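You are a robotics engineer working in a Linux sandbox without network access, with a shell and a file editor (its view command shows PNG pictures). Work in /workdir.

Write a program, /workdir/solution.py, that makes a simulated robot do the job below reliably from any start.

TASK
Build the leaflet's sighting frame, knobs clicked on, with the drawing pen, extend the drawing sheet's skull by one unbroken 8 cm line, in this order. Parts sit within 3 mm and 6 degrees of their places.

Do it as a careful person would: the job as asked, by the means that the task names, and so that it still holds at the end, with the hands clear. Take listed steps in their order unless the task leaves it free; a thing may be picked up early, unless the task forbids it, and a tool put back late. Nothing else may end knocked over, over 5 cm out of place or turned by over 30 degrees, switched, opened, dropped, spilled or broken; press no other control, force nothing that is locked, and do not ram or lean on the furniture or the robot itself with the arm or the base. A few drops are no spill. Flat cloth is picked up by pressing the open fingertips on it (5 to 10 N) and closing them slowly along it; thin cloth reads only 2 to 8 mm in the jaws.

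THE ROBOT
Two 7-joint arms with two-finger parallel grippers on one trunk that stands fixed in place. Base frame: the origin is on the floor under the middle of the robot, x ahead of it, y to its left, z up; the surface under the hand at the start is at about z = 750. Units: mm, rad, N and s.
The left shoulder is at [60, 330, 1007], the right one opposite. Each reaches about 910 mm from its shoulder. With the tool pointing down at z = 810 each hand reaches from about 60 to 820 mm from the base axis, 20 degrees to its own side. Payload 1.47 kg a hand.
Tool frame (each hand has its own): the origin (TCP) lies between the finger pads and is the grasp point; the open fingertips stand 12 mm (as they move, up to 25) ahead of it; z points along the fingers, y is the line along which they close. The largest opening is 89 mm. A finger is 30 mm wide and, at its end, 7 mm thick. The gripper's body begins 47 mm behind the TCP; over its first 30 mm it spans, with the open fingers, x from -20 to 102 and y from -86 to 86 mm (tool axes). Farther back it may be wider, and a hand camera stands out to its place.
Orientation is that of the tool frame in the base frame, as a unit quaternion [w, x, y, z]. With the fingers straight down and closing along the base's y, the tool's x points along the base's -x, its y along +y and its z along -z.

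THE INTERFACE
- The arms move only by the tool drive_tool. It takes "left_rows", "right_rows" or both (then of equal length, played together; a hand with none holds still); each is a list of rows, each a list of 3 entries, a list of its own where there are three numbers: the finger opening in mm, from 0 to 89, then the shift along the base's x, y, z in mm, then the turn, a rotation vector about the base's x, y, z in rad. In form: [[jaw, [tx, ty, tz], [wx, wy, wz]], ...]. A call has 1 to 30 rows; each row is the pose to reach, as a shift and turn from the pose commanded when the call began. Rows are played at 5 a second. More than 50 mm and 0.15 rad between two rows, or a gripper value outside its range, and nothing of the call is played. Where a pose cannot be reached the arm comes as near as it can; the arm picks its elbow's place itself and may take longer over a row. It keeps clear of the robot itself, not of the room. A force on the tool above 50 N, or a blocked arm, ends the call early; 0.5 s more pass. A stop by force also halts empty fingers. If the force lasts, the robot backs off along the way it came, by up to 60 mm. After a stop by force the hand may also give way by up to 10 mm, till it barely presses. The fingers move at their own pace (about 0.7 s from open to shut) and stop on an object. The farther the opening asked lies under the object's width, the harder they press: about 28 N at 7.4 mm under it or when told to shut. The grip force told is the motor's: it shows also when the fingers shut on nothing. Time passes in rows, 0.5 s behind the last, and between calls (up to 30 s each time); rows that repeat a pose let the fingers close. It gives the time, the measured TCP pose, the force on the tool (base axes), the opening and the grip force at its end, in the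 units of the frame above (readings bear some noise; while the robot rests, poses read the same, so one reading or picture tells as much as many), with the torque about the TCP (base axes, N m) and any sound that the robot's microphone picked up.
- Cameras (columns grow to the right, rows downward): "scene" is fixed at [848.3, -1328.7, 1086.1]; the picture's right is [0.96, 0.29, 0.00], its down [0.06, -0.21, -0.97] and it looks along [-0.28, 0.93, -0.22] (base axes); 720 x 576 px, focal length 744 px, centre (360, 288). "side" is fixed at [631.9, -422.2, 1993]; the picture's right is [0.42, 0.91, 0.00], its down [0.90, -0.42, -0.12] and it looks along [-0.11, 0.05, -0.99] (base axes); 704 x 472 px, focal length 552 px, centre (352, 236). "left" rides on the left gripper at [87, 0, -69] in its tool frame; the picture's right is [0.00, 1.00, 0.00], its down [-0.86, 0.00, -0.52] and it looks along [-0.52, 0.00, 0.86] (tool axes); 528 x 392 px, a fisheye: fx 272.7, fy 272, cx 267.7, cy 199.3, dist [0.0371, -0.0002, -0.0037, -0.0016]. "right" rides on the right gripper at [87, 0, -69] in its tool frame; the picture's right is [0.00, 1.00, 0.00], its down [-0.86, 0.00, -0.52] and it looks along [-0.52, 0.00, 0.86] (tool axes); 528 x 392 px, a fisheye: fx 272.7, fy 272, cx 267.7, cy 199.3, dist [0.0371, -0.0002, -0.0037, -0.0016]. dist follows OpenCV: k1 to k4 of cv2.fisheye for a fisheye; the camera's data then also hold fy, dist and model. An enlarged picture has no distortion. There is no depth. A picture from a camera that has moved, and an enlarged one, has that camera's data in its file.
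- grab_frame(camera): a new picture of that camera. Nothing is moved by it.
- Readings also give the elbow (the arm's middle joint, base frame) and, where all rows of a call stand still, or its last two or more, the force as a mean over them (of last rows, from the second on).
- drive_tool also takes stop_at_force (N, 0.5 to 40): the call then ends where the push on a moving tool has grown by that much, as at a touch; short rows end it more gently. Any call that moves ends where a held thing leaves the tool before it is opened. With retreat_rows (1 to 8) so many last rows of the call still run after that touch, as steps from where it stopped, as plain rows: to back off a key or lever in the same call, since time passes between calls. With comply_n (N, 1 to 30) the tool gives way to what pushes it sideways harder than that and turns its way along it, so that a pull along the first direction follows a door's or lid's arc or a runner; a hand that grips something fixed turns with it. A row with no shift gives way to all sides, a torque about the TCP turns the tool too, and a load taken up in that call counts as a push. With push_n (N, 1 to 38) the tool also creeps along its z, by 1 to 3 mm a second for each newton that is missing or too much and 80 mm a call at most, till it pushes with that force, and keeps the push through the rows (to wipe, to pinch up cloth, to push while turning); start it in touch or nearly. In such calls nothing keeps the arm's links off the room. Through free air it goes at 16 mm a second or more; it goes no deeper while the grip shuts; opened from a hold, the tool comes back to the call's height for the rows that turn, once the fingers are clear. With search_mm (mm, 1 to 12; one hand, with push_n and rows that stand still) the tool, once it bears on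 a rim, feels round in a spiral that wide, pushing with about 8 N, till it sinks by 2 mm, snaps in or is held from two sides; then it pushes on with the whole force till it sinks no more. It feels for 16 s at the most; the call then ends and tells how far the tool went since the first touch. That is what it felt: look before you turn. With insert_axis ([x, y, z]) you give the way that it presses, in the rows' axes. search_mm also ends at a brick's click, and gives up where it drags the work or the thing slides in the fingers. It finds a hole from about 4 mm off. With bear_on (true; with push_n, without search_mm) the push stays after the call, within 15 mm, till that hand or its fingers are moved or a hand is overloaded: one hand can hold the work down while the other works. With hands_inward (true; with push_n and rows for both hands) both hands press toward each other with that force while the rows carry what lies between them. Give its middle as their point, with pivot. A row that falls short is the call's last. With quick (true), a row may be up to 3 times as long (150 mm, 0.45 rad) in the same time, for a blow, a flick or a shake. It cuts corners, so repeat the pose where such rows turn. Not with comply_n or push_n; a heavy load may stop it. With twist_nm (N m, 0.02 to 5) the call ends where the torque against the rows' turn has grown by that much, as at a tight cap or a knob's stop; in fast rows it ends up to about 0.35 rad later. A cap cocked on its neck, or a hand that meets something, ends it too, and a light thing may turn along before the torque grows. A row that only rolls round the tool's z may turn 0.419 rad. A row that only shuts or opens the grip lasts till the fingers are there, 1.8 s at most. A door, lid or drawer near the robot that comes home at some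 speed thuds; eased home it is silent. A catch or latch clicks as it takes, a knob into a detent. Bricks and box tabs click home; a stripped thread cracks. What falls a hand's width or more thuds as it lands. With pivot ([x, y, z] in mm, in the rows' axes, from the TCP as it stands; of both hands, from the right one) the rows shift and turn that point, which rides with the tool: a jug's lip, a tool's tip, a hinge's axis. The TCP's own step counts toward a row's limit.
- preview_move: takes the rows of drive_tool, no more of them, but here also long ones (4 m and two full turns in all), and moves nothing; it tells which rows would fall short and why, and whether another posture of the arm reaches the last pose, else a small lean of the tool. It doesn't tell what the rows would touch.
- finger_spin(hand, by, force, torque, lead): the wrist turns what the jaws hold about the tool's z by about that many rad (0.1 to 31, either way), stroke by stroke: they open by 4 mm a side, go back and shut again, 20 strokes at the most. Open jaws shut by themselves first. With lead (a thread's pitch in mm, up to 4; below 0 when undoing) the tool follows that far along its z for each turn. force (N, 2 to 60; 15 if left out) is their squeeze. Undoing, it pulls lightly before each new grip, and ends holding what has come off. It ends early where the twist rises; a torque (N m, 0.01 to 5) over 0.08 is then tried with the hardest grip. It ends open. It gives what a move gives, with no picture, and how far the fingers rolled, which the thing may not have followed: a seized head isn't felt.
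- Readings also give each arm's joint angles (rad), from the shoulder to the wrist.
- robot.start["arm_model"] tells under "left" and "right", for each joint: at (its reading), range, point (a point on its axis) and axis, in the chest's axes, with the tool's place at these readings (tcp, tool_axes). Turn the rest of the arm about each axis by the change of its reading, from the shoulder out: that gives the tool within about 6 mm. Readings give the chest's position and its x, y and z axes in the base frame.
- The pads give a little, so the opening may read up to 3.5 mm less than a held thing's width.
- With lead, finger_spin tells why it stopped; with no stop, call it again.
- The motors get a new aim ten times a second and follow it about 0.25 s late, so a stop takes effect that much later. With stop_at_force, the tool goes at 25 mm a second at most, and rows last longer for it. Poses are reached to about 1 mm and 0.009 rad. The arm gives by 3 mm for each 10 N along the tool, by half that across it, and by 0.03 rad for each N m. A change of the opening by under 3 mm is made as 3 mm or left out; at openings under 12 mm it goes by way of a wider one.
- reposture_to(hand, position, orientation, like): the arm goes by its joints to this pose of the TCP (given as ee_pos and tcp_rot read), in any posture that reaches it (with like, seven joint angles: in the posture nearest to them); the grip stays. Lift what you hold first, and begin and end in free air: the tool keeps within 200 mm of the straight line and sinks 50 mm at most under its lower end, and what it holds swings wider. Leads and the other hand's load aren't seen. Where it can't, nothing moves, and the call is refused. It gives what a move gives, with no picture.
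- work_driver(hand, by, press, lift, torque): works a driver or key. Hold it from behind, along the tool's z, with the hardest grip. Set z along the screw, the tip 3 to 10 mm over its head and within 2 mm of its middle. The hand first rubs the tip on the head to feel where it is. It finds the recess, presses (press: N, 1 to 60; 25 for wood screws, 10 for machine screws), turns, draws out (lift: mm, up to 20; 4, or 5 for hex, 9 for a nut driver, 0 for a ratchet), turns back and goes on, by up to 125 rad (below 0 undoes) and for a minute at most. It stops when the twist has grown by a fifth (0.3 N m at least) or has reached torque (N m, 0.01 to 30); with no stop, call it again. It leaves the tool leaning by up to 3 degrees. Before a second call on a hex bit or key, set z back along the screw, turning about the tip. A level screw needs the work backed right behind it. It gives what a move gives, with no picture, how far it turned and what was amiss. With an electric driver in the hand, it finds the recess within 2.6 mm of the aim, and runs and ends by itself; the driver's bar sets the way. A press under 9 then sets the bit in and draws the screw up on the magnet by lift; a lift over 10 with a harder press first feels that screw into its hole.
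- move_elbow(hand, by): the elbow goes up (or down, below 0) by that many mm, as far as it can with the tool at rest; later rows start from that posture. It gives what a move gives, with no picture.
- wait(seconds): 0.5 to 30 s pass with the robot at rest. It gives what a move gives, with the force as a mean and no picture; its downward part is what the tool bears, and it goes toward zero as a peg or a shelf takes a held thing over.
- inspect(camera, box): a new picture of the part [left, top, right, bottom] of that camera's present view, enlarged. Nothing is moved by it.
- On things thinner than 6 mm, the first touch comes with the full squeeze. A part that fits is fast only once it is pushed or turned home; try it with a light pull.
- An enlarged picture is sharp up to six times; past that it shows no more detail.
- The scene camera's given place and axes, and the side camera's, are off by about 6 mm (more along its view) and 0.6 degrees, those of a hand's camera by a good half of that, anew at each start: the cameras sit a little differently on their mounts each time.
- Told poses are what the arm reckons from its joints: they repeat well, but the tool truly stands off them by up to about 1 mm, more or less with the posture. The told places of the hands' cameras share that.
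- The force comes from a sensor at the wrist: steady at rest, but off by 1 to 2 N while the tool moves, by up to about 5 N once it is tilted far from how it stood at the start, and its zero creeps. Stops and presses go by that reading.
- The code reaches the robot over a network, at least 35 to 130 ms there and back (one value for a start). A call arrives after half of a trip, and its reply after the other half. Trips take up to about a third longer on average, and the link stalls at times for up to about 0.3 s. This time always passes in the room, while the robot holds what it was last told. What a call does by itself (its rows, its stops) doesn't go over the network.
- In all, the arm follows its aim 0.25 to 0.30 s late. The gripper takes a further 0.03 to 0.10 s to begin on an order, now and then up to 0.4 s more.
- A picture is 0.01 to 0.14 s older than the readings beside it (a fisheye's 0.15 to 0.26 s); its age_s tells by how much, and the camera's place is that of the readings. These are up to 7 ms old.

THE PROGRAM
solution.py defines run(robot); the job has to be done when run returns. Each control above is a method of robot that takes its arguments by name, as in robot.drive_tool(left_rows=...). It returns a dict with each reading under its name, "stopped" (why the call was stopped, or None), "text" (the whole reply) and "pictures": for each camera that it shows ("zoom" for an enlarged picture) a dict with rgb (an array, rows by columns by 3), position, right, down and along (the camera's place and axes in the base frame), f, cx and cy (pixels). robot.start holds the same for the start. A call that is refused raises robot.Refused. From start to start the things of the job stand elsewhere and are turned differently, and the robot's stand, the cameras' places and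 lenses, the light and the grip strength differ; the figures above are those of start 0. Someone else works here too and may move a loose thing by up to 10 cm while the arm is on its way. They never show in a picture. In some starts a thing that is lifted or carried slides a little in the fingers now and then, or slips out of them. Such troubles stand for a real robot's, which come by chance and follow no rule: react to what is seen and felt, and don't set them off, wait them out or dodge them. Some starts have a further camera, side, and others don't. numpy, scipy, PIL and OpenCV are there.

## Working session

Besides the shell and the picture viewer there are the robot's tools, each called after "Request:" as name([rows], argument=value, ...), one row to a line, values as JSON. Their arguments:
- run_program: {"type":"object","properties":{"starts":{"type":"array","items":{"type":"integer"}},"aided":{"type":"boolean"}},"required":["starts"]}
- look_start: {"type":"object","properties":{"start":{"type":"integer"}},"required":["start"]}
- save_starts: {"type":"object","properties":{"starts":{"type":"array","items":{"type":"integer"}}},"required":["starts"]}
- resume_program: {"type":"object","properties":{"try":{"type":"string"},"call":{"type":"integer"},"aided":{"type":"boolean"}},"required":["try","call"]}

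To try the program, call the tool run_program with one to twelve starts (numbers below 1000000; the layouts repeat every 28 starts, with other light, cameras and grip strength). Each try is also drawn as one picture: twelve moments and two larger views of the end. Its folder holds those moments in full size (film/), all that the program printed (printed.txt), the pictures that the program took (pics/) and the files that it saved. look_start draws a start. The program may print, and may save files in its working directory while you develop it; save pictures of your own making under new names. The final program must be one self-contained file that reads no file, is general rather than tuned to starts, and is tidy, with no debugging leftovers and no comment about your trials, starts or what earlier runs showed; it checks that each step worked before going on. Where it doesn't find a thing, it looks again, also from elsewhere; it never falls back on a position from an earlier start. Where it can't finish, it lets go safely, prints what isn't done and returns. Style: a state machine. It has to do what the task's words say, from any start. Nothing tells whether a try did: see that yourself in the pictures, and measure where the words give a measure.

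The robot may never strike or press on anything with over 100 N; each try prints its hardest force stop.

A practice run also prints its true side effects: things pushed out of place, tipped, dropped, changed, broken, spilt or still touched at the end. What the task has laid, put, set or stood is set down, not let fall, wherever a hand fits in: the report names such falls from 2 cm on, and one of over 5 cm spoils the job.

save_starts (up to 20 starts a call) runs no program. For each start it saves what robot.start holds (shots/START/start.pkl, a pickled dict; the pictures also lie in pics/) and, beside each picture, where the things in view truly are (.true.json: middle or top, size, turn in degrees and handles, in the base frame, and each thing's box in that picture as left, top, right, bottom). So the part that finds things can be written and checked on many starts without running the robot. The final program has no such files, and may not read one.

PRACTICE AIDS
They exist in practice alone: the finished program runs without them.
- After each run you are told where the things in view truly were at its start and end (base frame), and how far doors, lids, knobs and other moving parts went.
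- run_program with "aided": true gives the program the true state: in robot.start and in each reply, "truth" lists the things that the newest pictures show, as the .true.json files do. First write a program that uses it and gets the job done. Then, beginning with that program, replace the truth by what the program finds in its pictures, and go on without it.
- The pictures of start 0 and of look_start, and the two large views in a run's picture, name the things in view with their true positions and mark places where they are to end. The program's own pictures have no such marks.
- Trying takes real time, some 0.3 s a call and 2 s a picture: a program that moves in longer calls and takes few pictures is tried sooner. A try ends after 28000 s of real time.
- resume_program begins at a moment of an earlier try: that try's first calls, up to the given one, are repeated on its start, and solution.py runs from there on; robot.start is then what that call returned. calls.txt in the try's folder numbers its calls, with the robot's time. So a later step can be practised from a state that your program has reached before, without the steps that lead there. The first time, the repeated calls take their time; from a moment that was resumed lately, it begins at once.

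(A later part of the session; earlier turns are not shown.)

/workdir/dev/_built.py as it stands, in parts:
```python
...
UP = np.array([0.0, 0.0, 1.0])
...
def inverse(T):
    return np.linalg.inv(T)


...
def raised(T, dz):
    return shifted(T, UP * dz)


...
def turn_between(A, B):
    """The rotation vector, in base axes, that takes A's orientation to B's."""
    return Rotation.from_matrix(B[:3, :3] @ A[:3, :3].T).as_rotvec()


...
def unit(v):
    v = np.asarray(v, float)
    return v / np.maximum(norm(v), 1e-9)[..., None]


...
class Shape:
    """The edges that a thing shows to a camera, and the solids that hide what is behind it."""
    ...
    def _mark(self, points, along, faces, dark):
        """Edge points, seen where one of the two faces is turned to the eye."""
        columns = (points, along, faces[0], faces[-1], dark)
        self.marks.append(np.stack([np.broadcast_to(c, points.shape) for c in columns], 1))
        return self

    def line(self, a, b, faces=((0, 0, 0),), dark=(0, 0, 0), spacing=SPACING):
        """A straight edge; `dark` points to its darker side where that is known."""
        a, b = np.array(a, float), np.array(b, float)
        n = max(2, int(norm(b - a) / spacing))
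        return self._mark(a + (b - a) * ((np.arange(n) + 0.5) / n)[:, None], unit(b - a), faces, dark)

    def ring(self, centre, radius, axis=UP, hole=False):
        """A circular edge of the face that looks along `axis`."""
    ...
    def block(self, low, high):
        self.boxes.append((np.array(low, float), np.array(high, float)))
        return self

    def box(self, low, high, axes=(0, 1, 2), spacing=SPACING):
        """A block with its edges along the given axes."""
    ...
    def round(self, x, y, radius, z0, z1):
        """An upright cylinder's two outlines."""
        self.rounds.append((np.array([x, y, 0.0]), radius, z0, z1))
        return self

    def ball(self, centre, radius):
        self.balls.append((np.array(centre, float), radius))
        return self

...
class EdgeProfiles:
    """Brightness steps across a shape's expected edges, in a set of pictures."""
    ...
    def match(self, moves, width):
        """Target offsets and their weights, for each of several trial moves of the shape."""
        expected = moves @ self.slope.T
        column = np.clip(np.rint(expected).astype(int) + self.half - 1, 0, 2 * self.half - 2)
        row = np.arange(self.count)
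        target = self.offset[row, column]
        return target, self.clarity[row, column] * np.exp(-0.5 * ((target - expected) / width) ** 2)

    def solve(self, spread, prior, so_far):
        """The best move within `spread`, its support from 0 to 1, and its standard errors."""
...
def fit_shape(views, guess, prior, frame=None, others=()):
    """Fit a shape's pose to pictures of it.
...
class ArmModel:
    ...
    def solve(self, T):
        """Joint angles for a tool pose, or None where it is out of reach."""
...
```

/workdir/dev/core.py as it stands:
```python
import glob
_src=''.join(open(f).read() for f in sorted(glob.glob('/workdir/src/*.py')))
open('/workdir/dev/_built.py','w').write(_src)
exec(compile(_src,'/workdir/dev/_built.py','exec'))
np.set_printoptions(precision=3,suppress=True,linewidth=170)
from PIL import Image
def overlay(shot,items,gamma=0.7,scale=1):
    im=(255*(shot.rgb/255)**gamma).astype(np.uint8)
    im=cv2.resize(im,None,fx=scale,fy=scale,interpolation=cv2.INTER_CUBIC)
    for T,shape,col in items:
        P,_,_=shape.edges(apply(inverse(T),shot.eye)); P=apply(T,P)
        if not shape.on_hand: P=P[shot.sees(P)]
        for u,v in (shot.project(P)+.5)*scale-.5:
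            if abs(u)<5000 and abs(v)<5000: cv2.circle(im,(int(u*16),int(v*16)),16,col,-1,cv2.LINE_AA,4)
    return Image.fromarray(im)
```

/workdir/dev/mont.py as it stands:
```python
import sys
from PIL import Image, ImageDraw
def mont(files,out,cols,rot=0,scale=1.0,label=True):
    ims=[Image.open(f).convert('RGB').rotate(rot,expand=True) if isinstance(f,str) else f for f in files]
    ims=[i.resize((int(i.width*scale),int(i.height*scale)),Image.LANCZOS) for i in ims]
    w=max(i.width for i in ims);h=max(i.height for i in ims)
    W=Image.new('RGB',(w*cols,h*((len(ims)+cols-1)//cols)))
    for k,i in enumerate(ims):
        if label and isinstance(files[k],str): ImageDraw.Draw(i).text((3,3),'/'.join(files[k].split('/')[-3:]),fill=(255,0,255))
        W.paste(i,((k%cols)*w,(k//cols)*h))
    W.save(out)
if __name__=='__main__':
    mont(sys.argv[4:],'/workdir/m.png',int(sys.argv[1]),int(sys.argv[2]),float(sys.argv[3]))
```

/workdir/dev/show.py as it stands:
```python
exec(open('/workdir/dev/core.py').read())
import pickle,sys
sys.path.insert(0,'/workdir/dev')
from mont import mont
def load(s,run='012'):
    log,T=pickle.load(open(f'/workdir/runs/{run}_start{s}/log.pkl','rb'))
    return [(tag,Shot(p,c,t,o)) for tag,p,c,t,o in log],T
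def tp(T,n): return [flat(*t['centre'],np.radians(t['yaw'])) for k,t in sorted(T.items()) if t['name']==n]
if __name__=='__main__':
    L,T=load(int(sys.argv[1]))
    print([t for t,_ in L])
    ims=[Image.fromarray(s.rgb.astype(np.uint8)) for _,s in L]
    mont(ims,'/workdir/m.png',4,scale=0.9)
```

View /workdir/m.png

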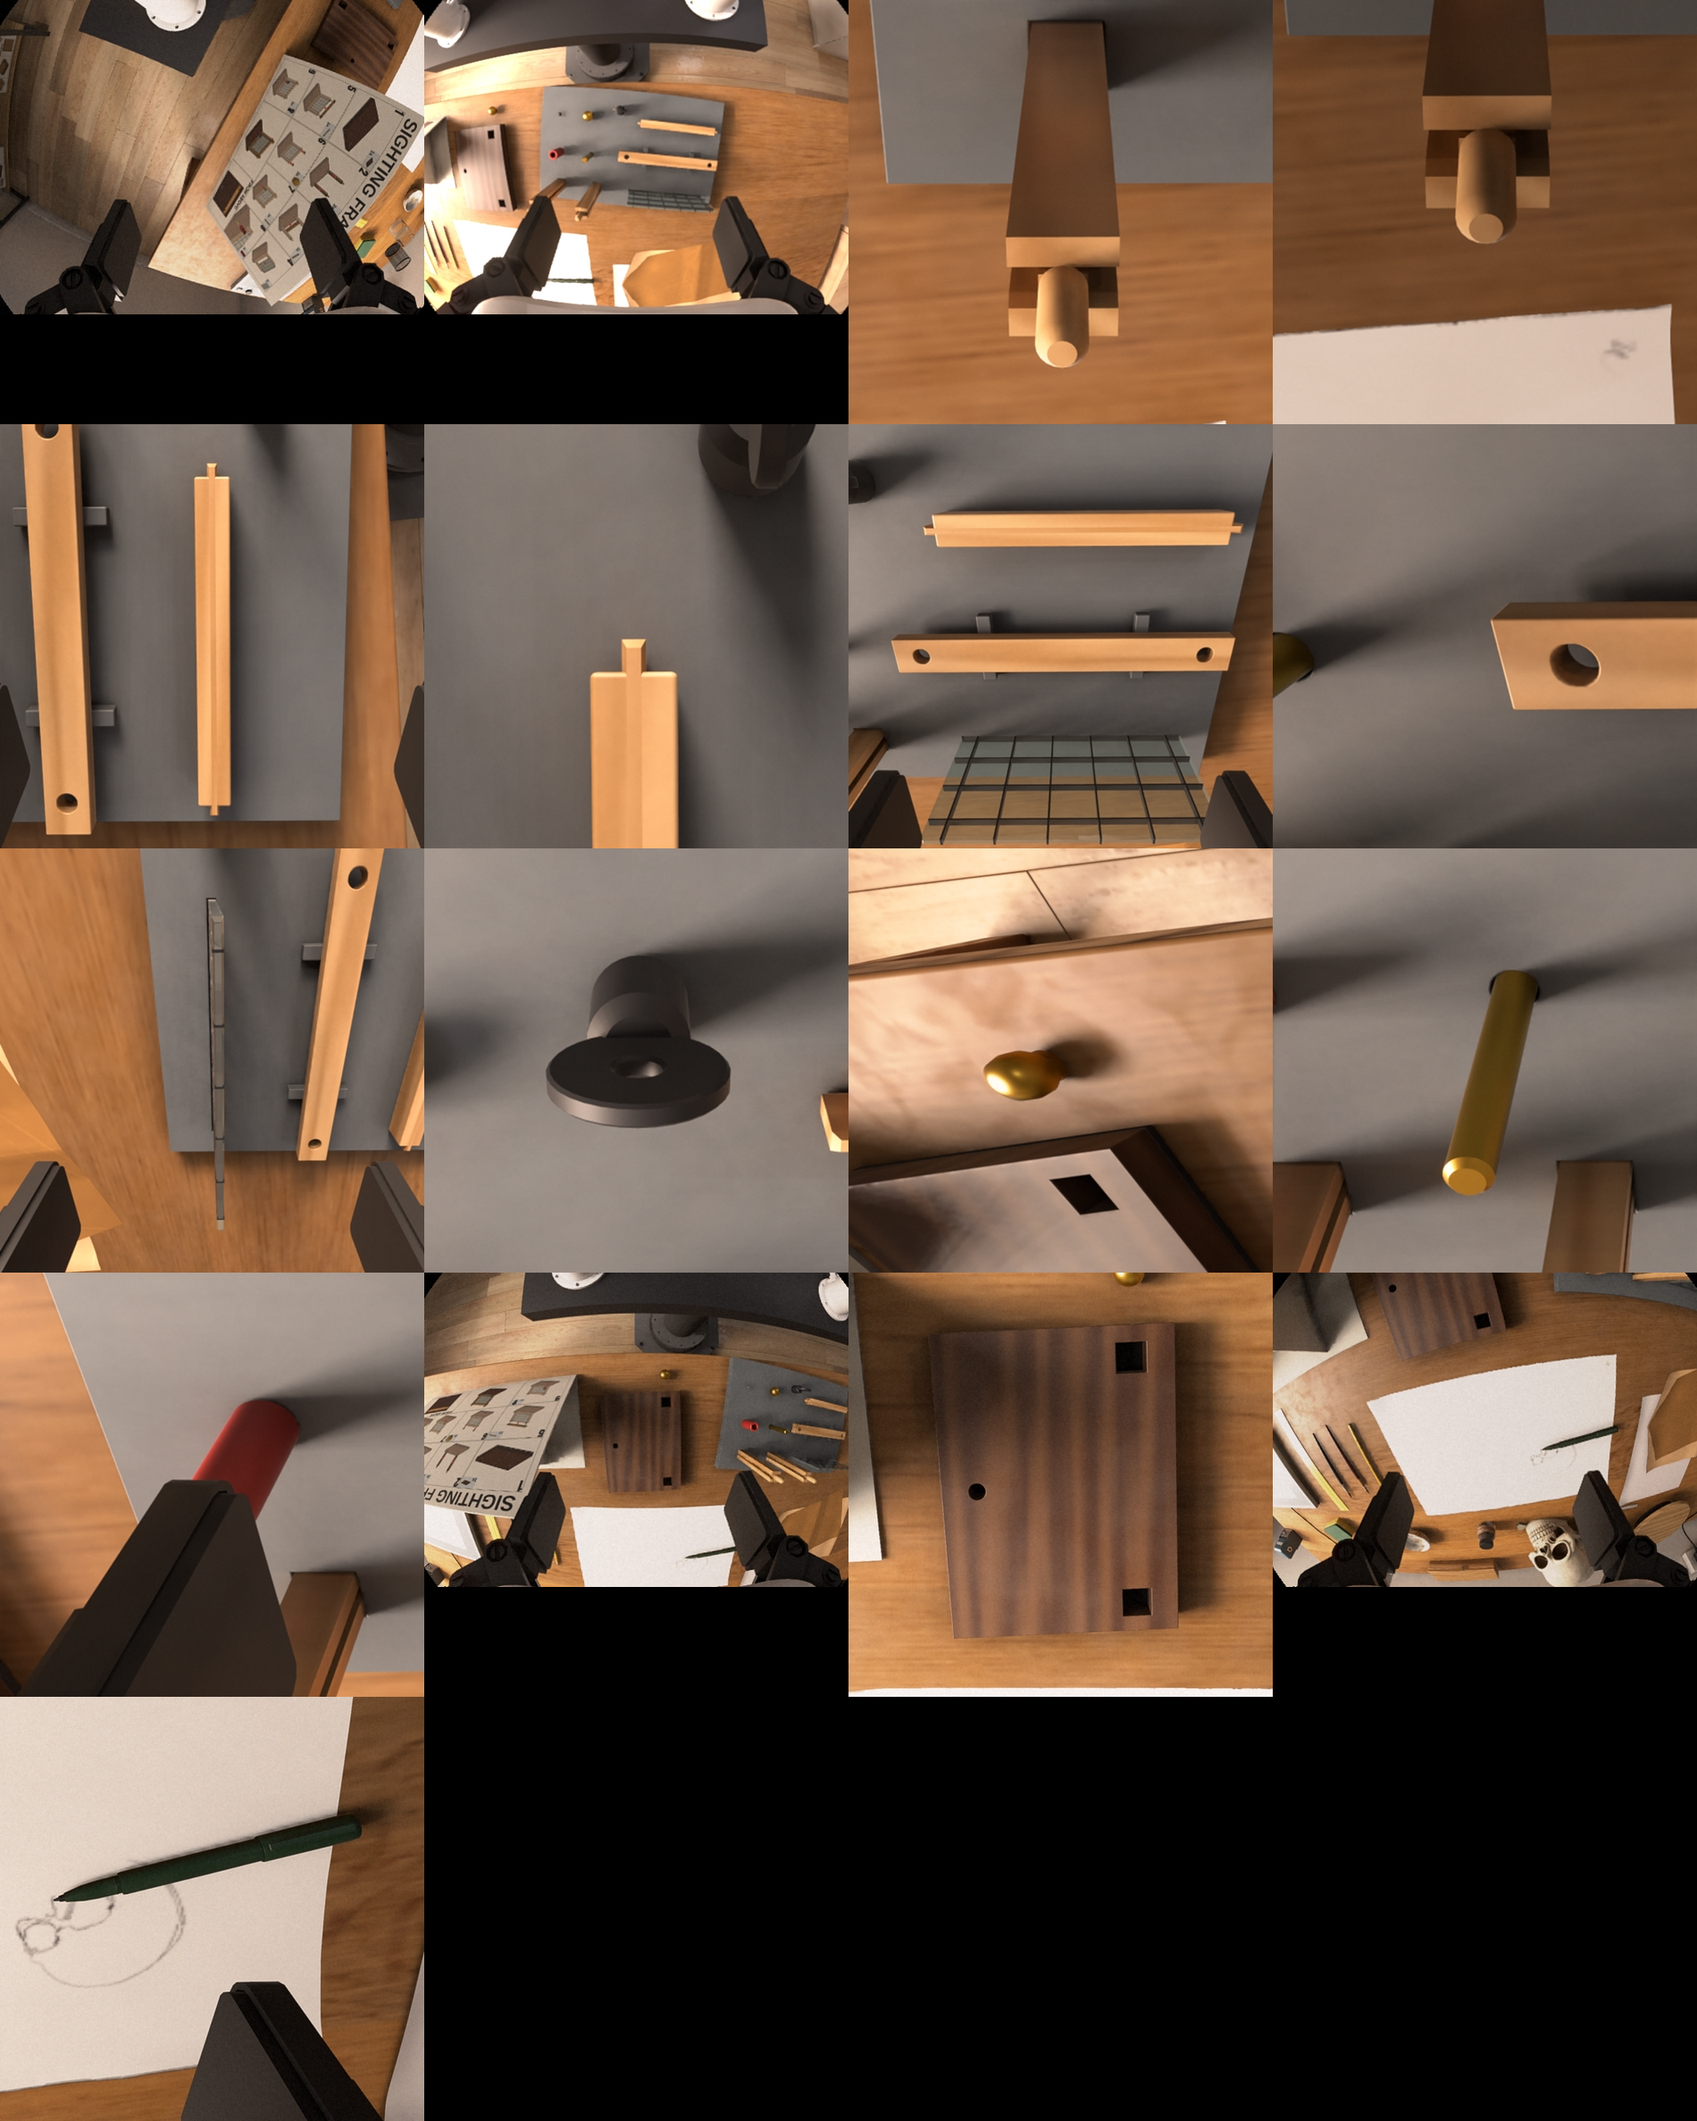

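```bash
cd /workdir && cat > src/d_parts.py <<'EOF'
# ---------------------------------------------------------------------------- the kit
# Each part's frame has its origin in the middle of its underside.

POST_X, POST_Y, ROD_Y = 80.0, 48.0, -52.0
BASE_HEIGHT, BOARD_HEIGHT, SOCKET_DEPTH = 22.0, 18.0, 18.0


def base_shape():
    shape = Shape().box((-100, -75, 0), (100, 75, BASE_HEIGHT), spacing=4)
    corners = 9.5 * np.array([(1, 1, 0), (-1, 1, 0), (-1, -1, 0), (1, -1, 0)])
    for x in (-POST_X, POST_X):
        middle = np.array([x, POST_Y, BASE_HEIGHT])
        for a, b in zip(corners, np.roll(corners, 1, axis=0)):
            shape.line(middle + a, middle + b, [UP], dark=-unit(a + b), spacing=1)
    return shape.ring((0, ROD_Y, BASE_HEIGHT), 5.5, hole=True)


def post_shape():
    shape = Shape().box((-9, -9, 14), (9, 9, 142), axes=(2,), spacing=4)
    for side in (-1, 1):
        for y in (9, 3.5):
            shape.line((-9, side * y, 142), (9, side * y, 142), [UP], spacing=1)
        for x in (-9, 9):
            shape.line((x, side * 9, 142), (x, side * 3.5, 142), [UP], spacing=1)
    return shape.round(0, 0, 4, 143, 160).ring((0, 0, 164), 2)


def bottom_rail_shape():
    shape = Shape().box((-70.5, -7, 0), (70.5, 7, 20), spacing=3)
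    return shape


def pane_shape():
    return Shape().box((-75, -2, 14), (75, 2, 104), spacing=3)


def top_rail_shape():
    shape = Shape().box((-95, -10, 0), (95, 10, 10), spacing=3)
    return shape.ring((-POST_X, 0, 10), 4.5, hole=True).ring((POST_X, 0, 10), 4.5, hole=True)


def knob_shape():
    return Shape().ball((0, 0, 10), 10)


def rod_shape():
    return Shape().round(0, 0, 5, 14, 71).ring((0, 0, 73), 3.5)


def sleeve_shape():
    return Shape().round(0, 0, 9, 0, 40).ring((0, 0, 40), 9).ring((0, 0, 40), 5.5, hole=True)


def peep_shape():
    shape = Shape().round(0, 0, 9, 0, 18).ring((0, 0, 18), 9)
    for side in (-1, 1):
        shape.ring((0, 2 * side, 33), 15, (0, side, 0))
    return shape
EOF
cat > dev/ov.py <<'EOF'
exec(open('/workdir/dev/show.py').read().split("if __name__")[0])
H={'grooved post':82,'bottom rail':10,'top rail':5,'grid pane':52,'peep sight':24,'post knob':10,'sight rod':36.5,'sight sleeve':20,'frame base':11}
S={'grooved post':post_shape,'bottom rail':bottom_rail_shape,'top rail':top_rail_shape,'grid pane':pane_shape,'peep sight':peep_shape,'post knob':knob_shape,'sight rod':rod_shape,'sight sleeve':sleeve_shape,'frame base':base_shape}
if __name__=='__main__':
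  ims=[]
  for s in map(int,sys.argv[2:]):
    L,T=load(s)
    for tag,sh in L:
        n={'base':'frame base'}.get(tag,tag)
        if n not in sys.argv[1].split(','): continue
        P=raised(tp(T,n)[0],-H[n]); shape=S[n]()
        f=fit_shape([(sh,shape)],P,[2,2,0.3,0.01,0.01,0.02])
        d=inverse(P)@f.pose
        print(s,n,round(f.support,2),d[:3,3].round(2),turn_between(np.eye(4),d).round(3))
        ims.append(overlay(sh,[(f.pose,shape,(0,255,0))],0.8,1.5))
  mont(ims,'/workdir/m.png',min(len(ims),2))
EOF
python dev/ov.py 'grooved post' 2 16
```

```text
2 grooved post 0.7 [-0.32  0.65  0.4 ] [-0.     0.002  0.007]
2 grooved post 0.63 [-0.42  1.44  0.52] [0.005 0.002 0.008]
16 grooved post 0.71 [ 0.77 -0.02  0.35] [0.002 0.    0.004]
16 grooved post 0.62 [0.68 1.36 0.53] [0.01  0.001 0.005]
```

View /workdir/m.png

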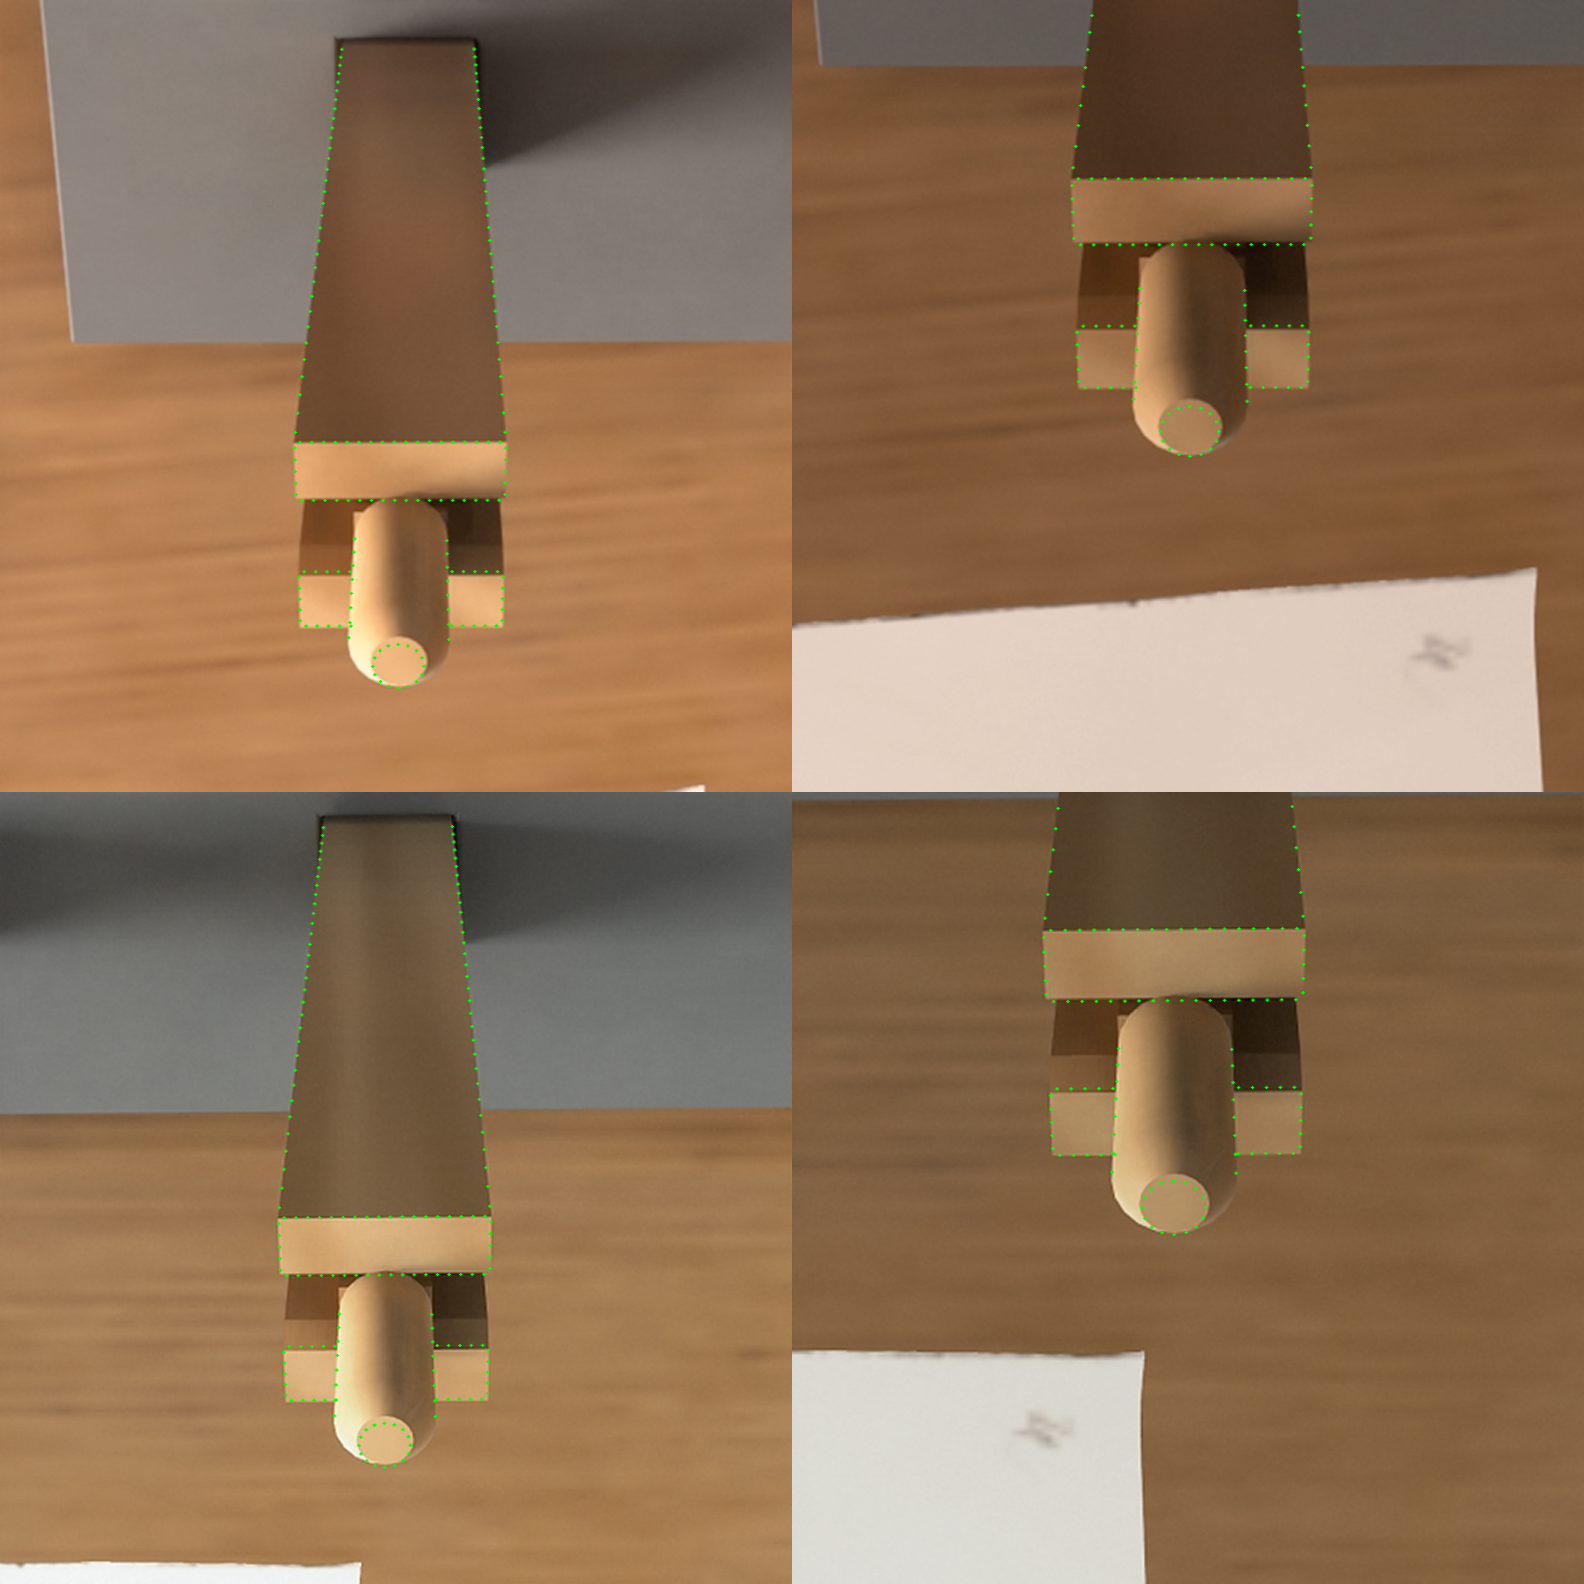

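```bash
cd /workdir && python dev/ov.py 'bottom rail,top rail' 8 && cp m.png m1.png && python dev/ov.py 'grid pane,peep sight,post knob,sight rod' 11
```

```text
8 bottom rail 0.91 [ 0.44  0.12 -0.49] [-0.    -0.017  0.004]
8 bottom rail 0.89 [-0.22  0.14 -0.22] [-0.     0.014  0.004]
8 top rail 0.87 [ 0.37  0.86 -0.22] [0.003 0.002 0.006]
8 top rail 0.72 [ 0.6   0.79 -0.38] [0.006 0.013 0.012]
11 grid pane 0.51 [ 2.24 -0.65 -0.04] [ 0.001 -0.003 -0.01 ]
11 peep sight 0.44 [-0.18  0.44 -0.16] [ 0.008 -0.007  0.016]
11 post knob 0.62 [-0.22  0.71  0.05] [-0. -0. -0.]
11 sight rod 0.79 [ 0.08  0.92 -0.04] [ 0.008 -0.001 -0.   ]
```

View /workdir/m1.png

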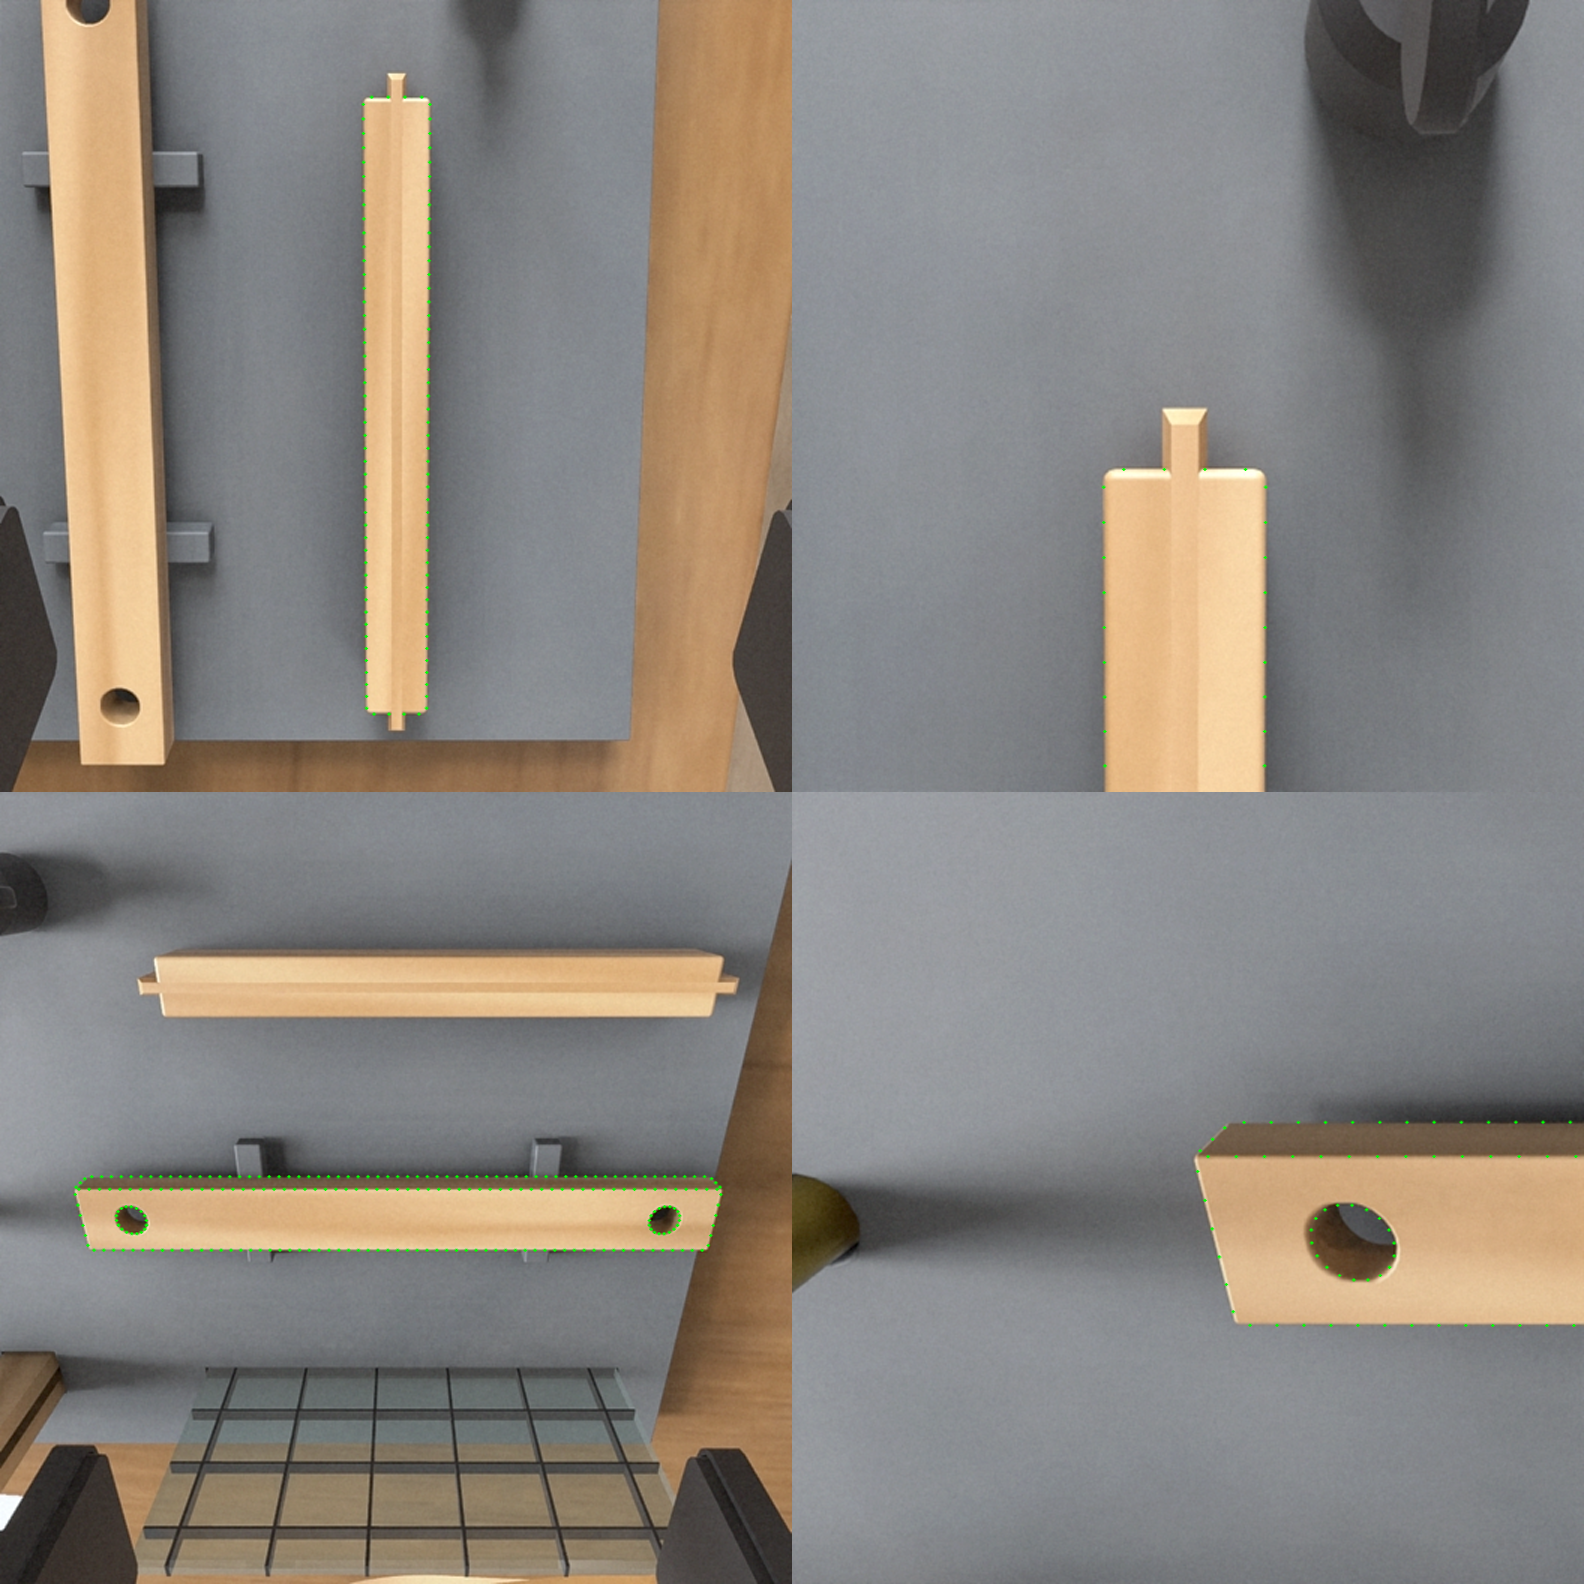

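View /workdir/m.png

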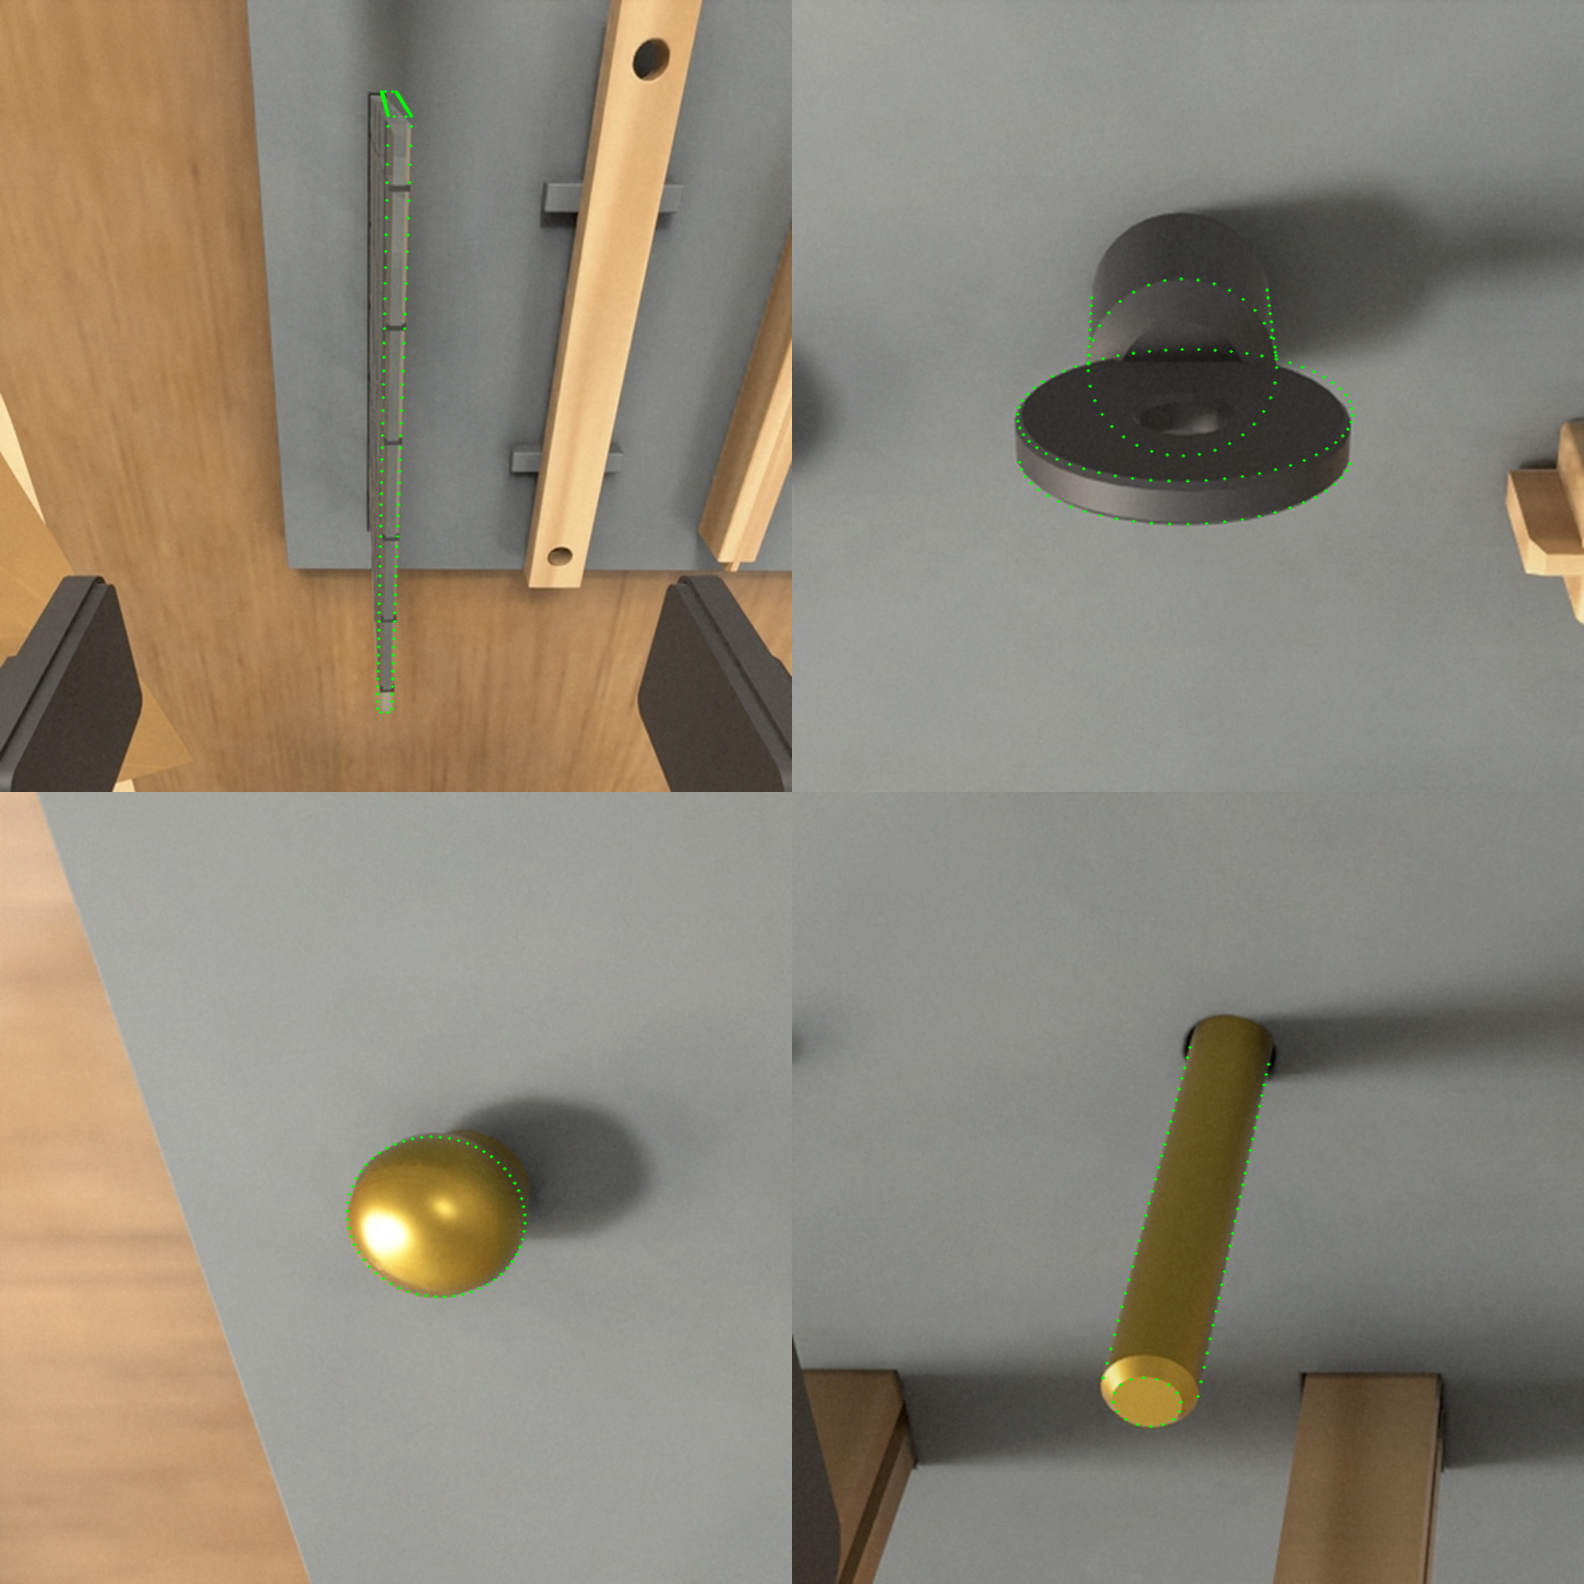

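```bash
cd /workdir && nproc && cat > dev/tune.py <<'EOF'
exec(open('/workdir/dev/ov.py').read().split("if __name__")[0])
from scipy.optimize import minimize
STARTS=(2,8,11,16,19,22)
def tune(name,make,p0,tags=None,prior=(2,2,0.3,0.004,0.004,0.02),steps=(0.5,0.25,0.12),show=(2,16),pick=0):
    data=[]
    for s in STARTS:
        L,T=load(s)
        shots=[sh for tag,sh in L if tag in (tags or [name])]
        if shots: data.append([s,shots,raised(tp(T,name)[pick],-H[name])])
    p=dict(p0)
    def refit(p):
        shape=make(**p); out=[]
        for d in data:
            f=fit_shape([(sh,shape) for sh in d[1]],d[2],prior); out.append(f)
        return out
    def quick(p,fits):
        shape=make(**p); tot=0
        for d,f in zip(data,fits):
            pr=np.array(prior)*0.1
            E=EdgeProfiles([(sh,shape) for sh in d[1]],f.pose,f.pose,pr,())
            if E.count<8: continue
            m=np.zeros((1,6))
            for it in range(3):
                t,w=E.match(m,2.0); w=w[0]; A=(E.slope.T*w)@E.slope*0.2+np.diag(np.array(prior)**-2.)
                m=np.linalg.solve(A,0.2*(w*t[0])@E.slope)[None]
            tot+=E.match(m,1.5)[1].mean()
        return tot/len(data)
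    for st in steps:
        fits=refit(p); best=quick(p,fits)
        for rep in range(3):
            for k in p:
                for sg in (1,-1):
                    while True:
                        q=dict(p); q[k]+=sg*st; v=quick(q,fits)
                        if v>best+1e-3: p,best=q,v
                        else: break
    fits=refit(p)
    print(name,{k:round(v,2) for k,v in p.items()},[round(f.support,2) for f in fits])
    print('  off',[(inverse(d[2])@f.pose)[:3,3].round(1).tolist() for d,f in zip(data,fits)])
    return [overlay(sh,[(f.pose,make(**p),(0,255,0))],0.7,1.2) for d,f in zip(data,fits) if d[0] in show for sh in d[1][-1:]]
def post(g=3.7,top=164,r=2.3,pin=4,w=9):
    shape = Shape().box((-w, -w, 14), (w, w, 142), axes=(2,), spacing=4)
    for side in (-1, 1):
        for y in (w, g):
            shape.line((-w, side * y, 142), (w, side * y, 142), [UP], spacing=1)
        for x in (-w, w):
            shape.line((x, side * w, 142), (x, side * g, 142), [UP], spacing=1)
    return shape.round(0, 0, pin, 143, 160).ring((0, 0, top), r)
def top(h=5,L=95,w=10):
    shape = Shape().box((-L, -w, 0), (L, w, 10), spacing=3)
    return shape.ring((-POST_X, 0, 10), h, hole=True).ring((POST_X, 0, 10), h, hole=True)
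def bot(L=70.5,w=7,z=19.5,T=75,t=2,tz=18):
    shape = Shape().box((-L, -w, 0), (L, w, z), spacing=3)
    for s in(-1,1):
        shape.line((s*T,-t,tz),(s*T,t,tz),spacing=.7)
        for q in(-1,1): shape.line((s*(L+.5),q*t,tz),(s*T,q*t,tz),spacing=.7)
    return shape
def knob(z=10,r=10,n=7,nz=0):
    return Shape().ball((0,0,z),r).ring((0,0,0),n,-UP)
def rod(r=5,t=3.5,c=71.5):
    return Shape().round(0, 0, r, 14, c).ring((0, 0, 73), t).ring((0,0,c),r)
def peep(r=8.5,h=14,R=15,t=2,z=33,e=3):
    shape = Shape().round(0, 0, r, 0, h).ring((0, 0, 0), r,-UP).block((-10,-2,22),(10,2,44)).block((-14,-2,28),(14,2,38))
    for side in (-1, 1):
        a=np.linspace(-.9,np.pi+.9,50)[:,None]; out=np.cos(a)*[1,0,0]+np.sin(a)*UP
        shape._mark((0,side*t,z)+R*out,np.cross([0,1,0],out),[(0,side,0),out],(0,0,0))
    return shape
def base(m=9.5,px=80,py=48,ry=-52,rr=5.5,a=100,b=75):
    shape = Shape().box((-a, -b, 0), (a, b, BASE_HEIGHT), spacing=4)
    corners = m * np.array([(1, 1, 0), (-1, 1, 0), (-1, -1, 0), (1, -1, 0)])
    for x in (-px, px):
        middle = np.array([x, py, BASE_HEIGHT])
        for a, b in zip(corners, np.roll(corners, 1, axis=0)):
            shape.line(middle + a, middle + b, [UP], dark=-unit(a + b), spacing=1)
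    return shape.ring((0, ry, BASE_HEIGHT), rr, hole=True)
import inspect as I
D=lambda f:{k:float(v.default) for k,v in I.signature(f).parameters.items()}
if __name__=='__main__':
    from multiprocessing import Pool
    jobs=[('grooved post',post,None),('top rail',top,None),('bottom rail',bot,None),('post knob',knob,None),('sight rod',rod,None),('peep sight',peep,None),('frame base',base,['base'])]
    def do(i): n,f,t=jobs[i]; return tune(n,f,D(f),t,show=(16,))
    with Pool(4) as P: ims=sum(P.map(do,range(len(jobs))),[])
    mont(ims[2:],'/workdir/m.png',3)
EOF
time OMP_NUM_THREADS=1 OPENBLAS_NUM_THREADS=1 python dev/tune.py
```

```text
2Traceback (most recent call last):
  File "/workdir/dev/tune.py", line 1, in <module>
    exec(open('/workdir/dev/ov.py').read().split("if __name__")[0])
    ~~~~^^^^^^^^^^^^^^^^^^^^^^^^^^^^^^^^^^^^^^^^^^^^^^^^^^^^^^^^^^^
  File "<string>", line 1
    exec(open('/workdir/dev/show.py').read().split("
                                                   ^
SyntaxError: unterminated string literal (detected at line 1)

real	0m0.034s
user	0m0.026s
sys	0m0.004s
```

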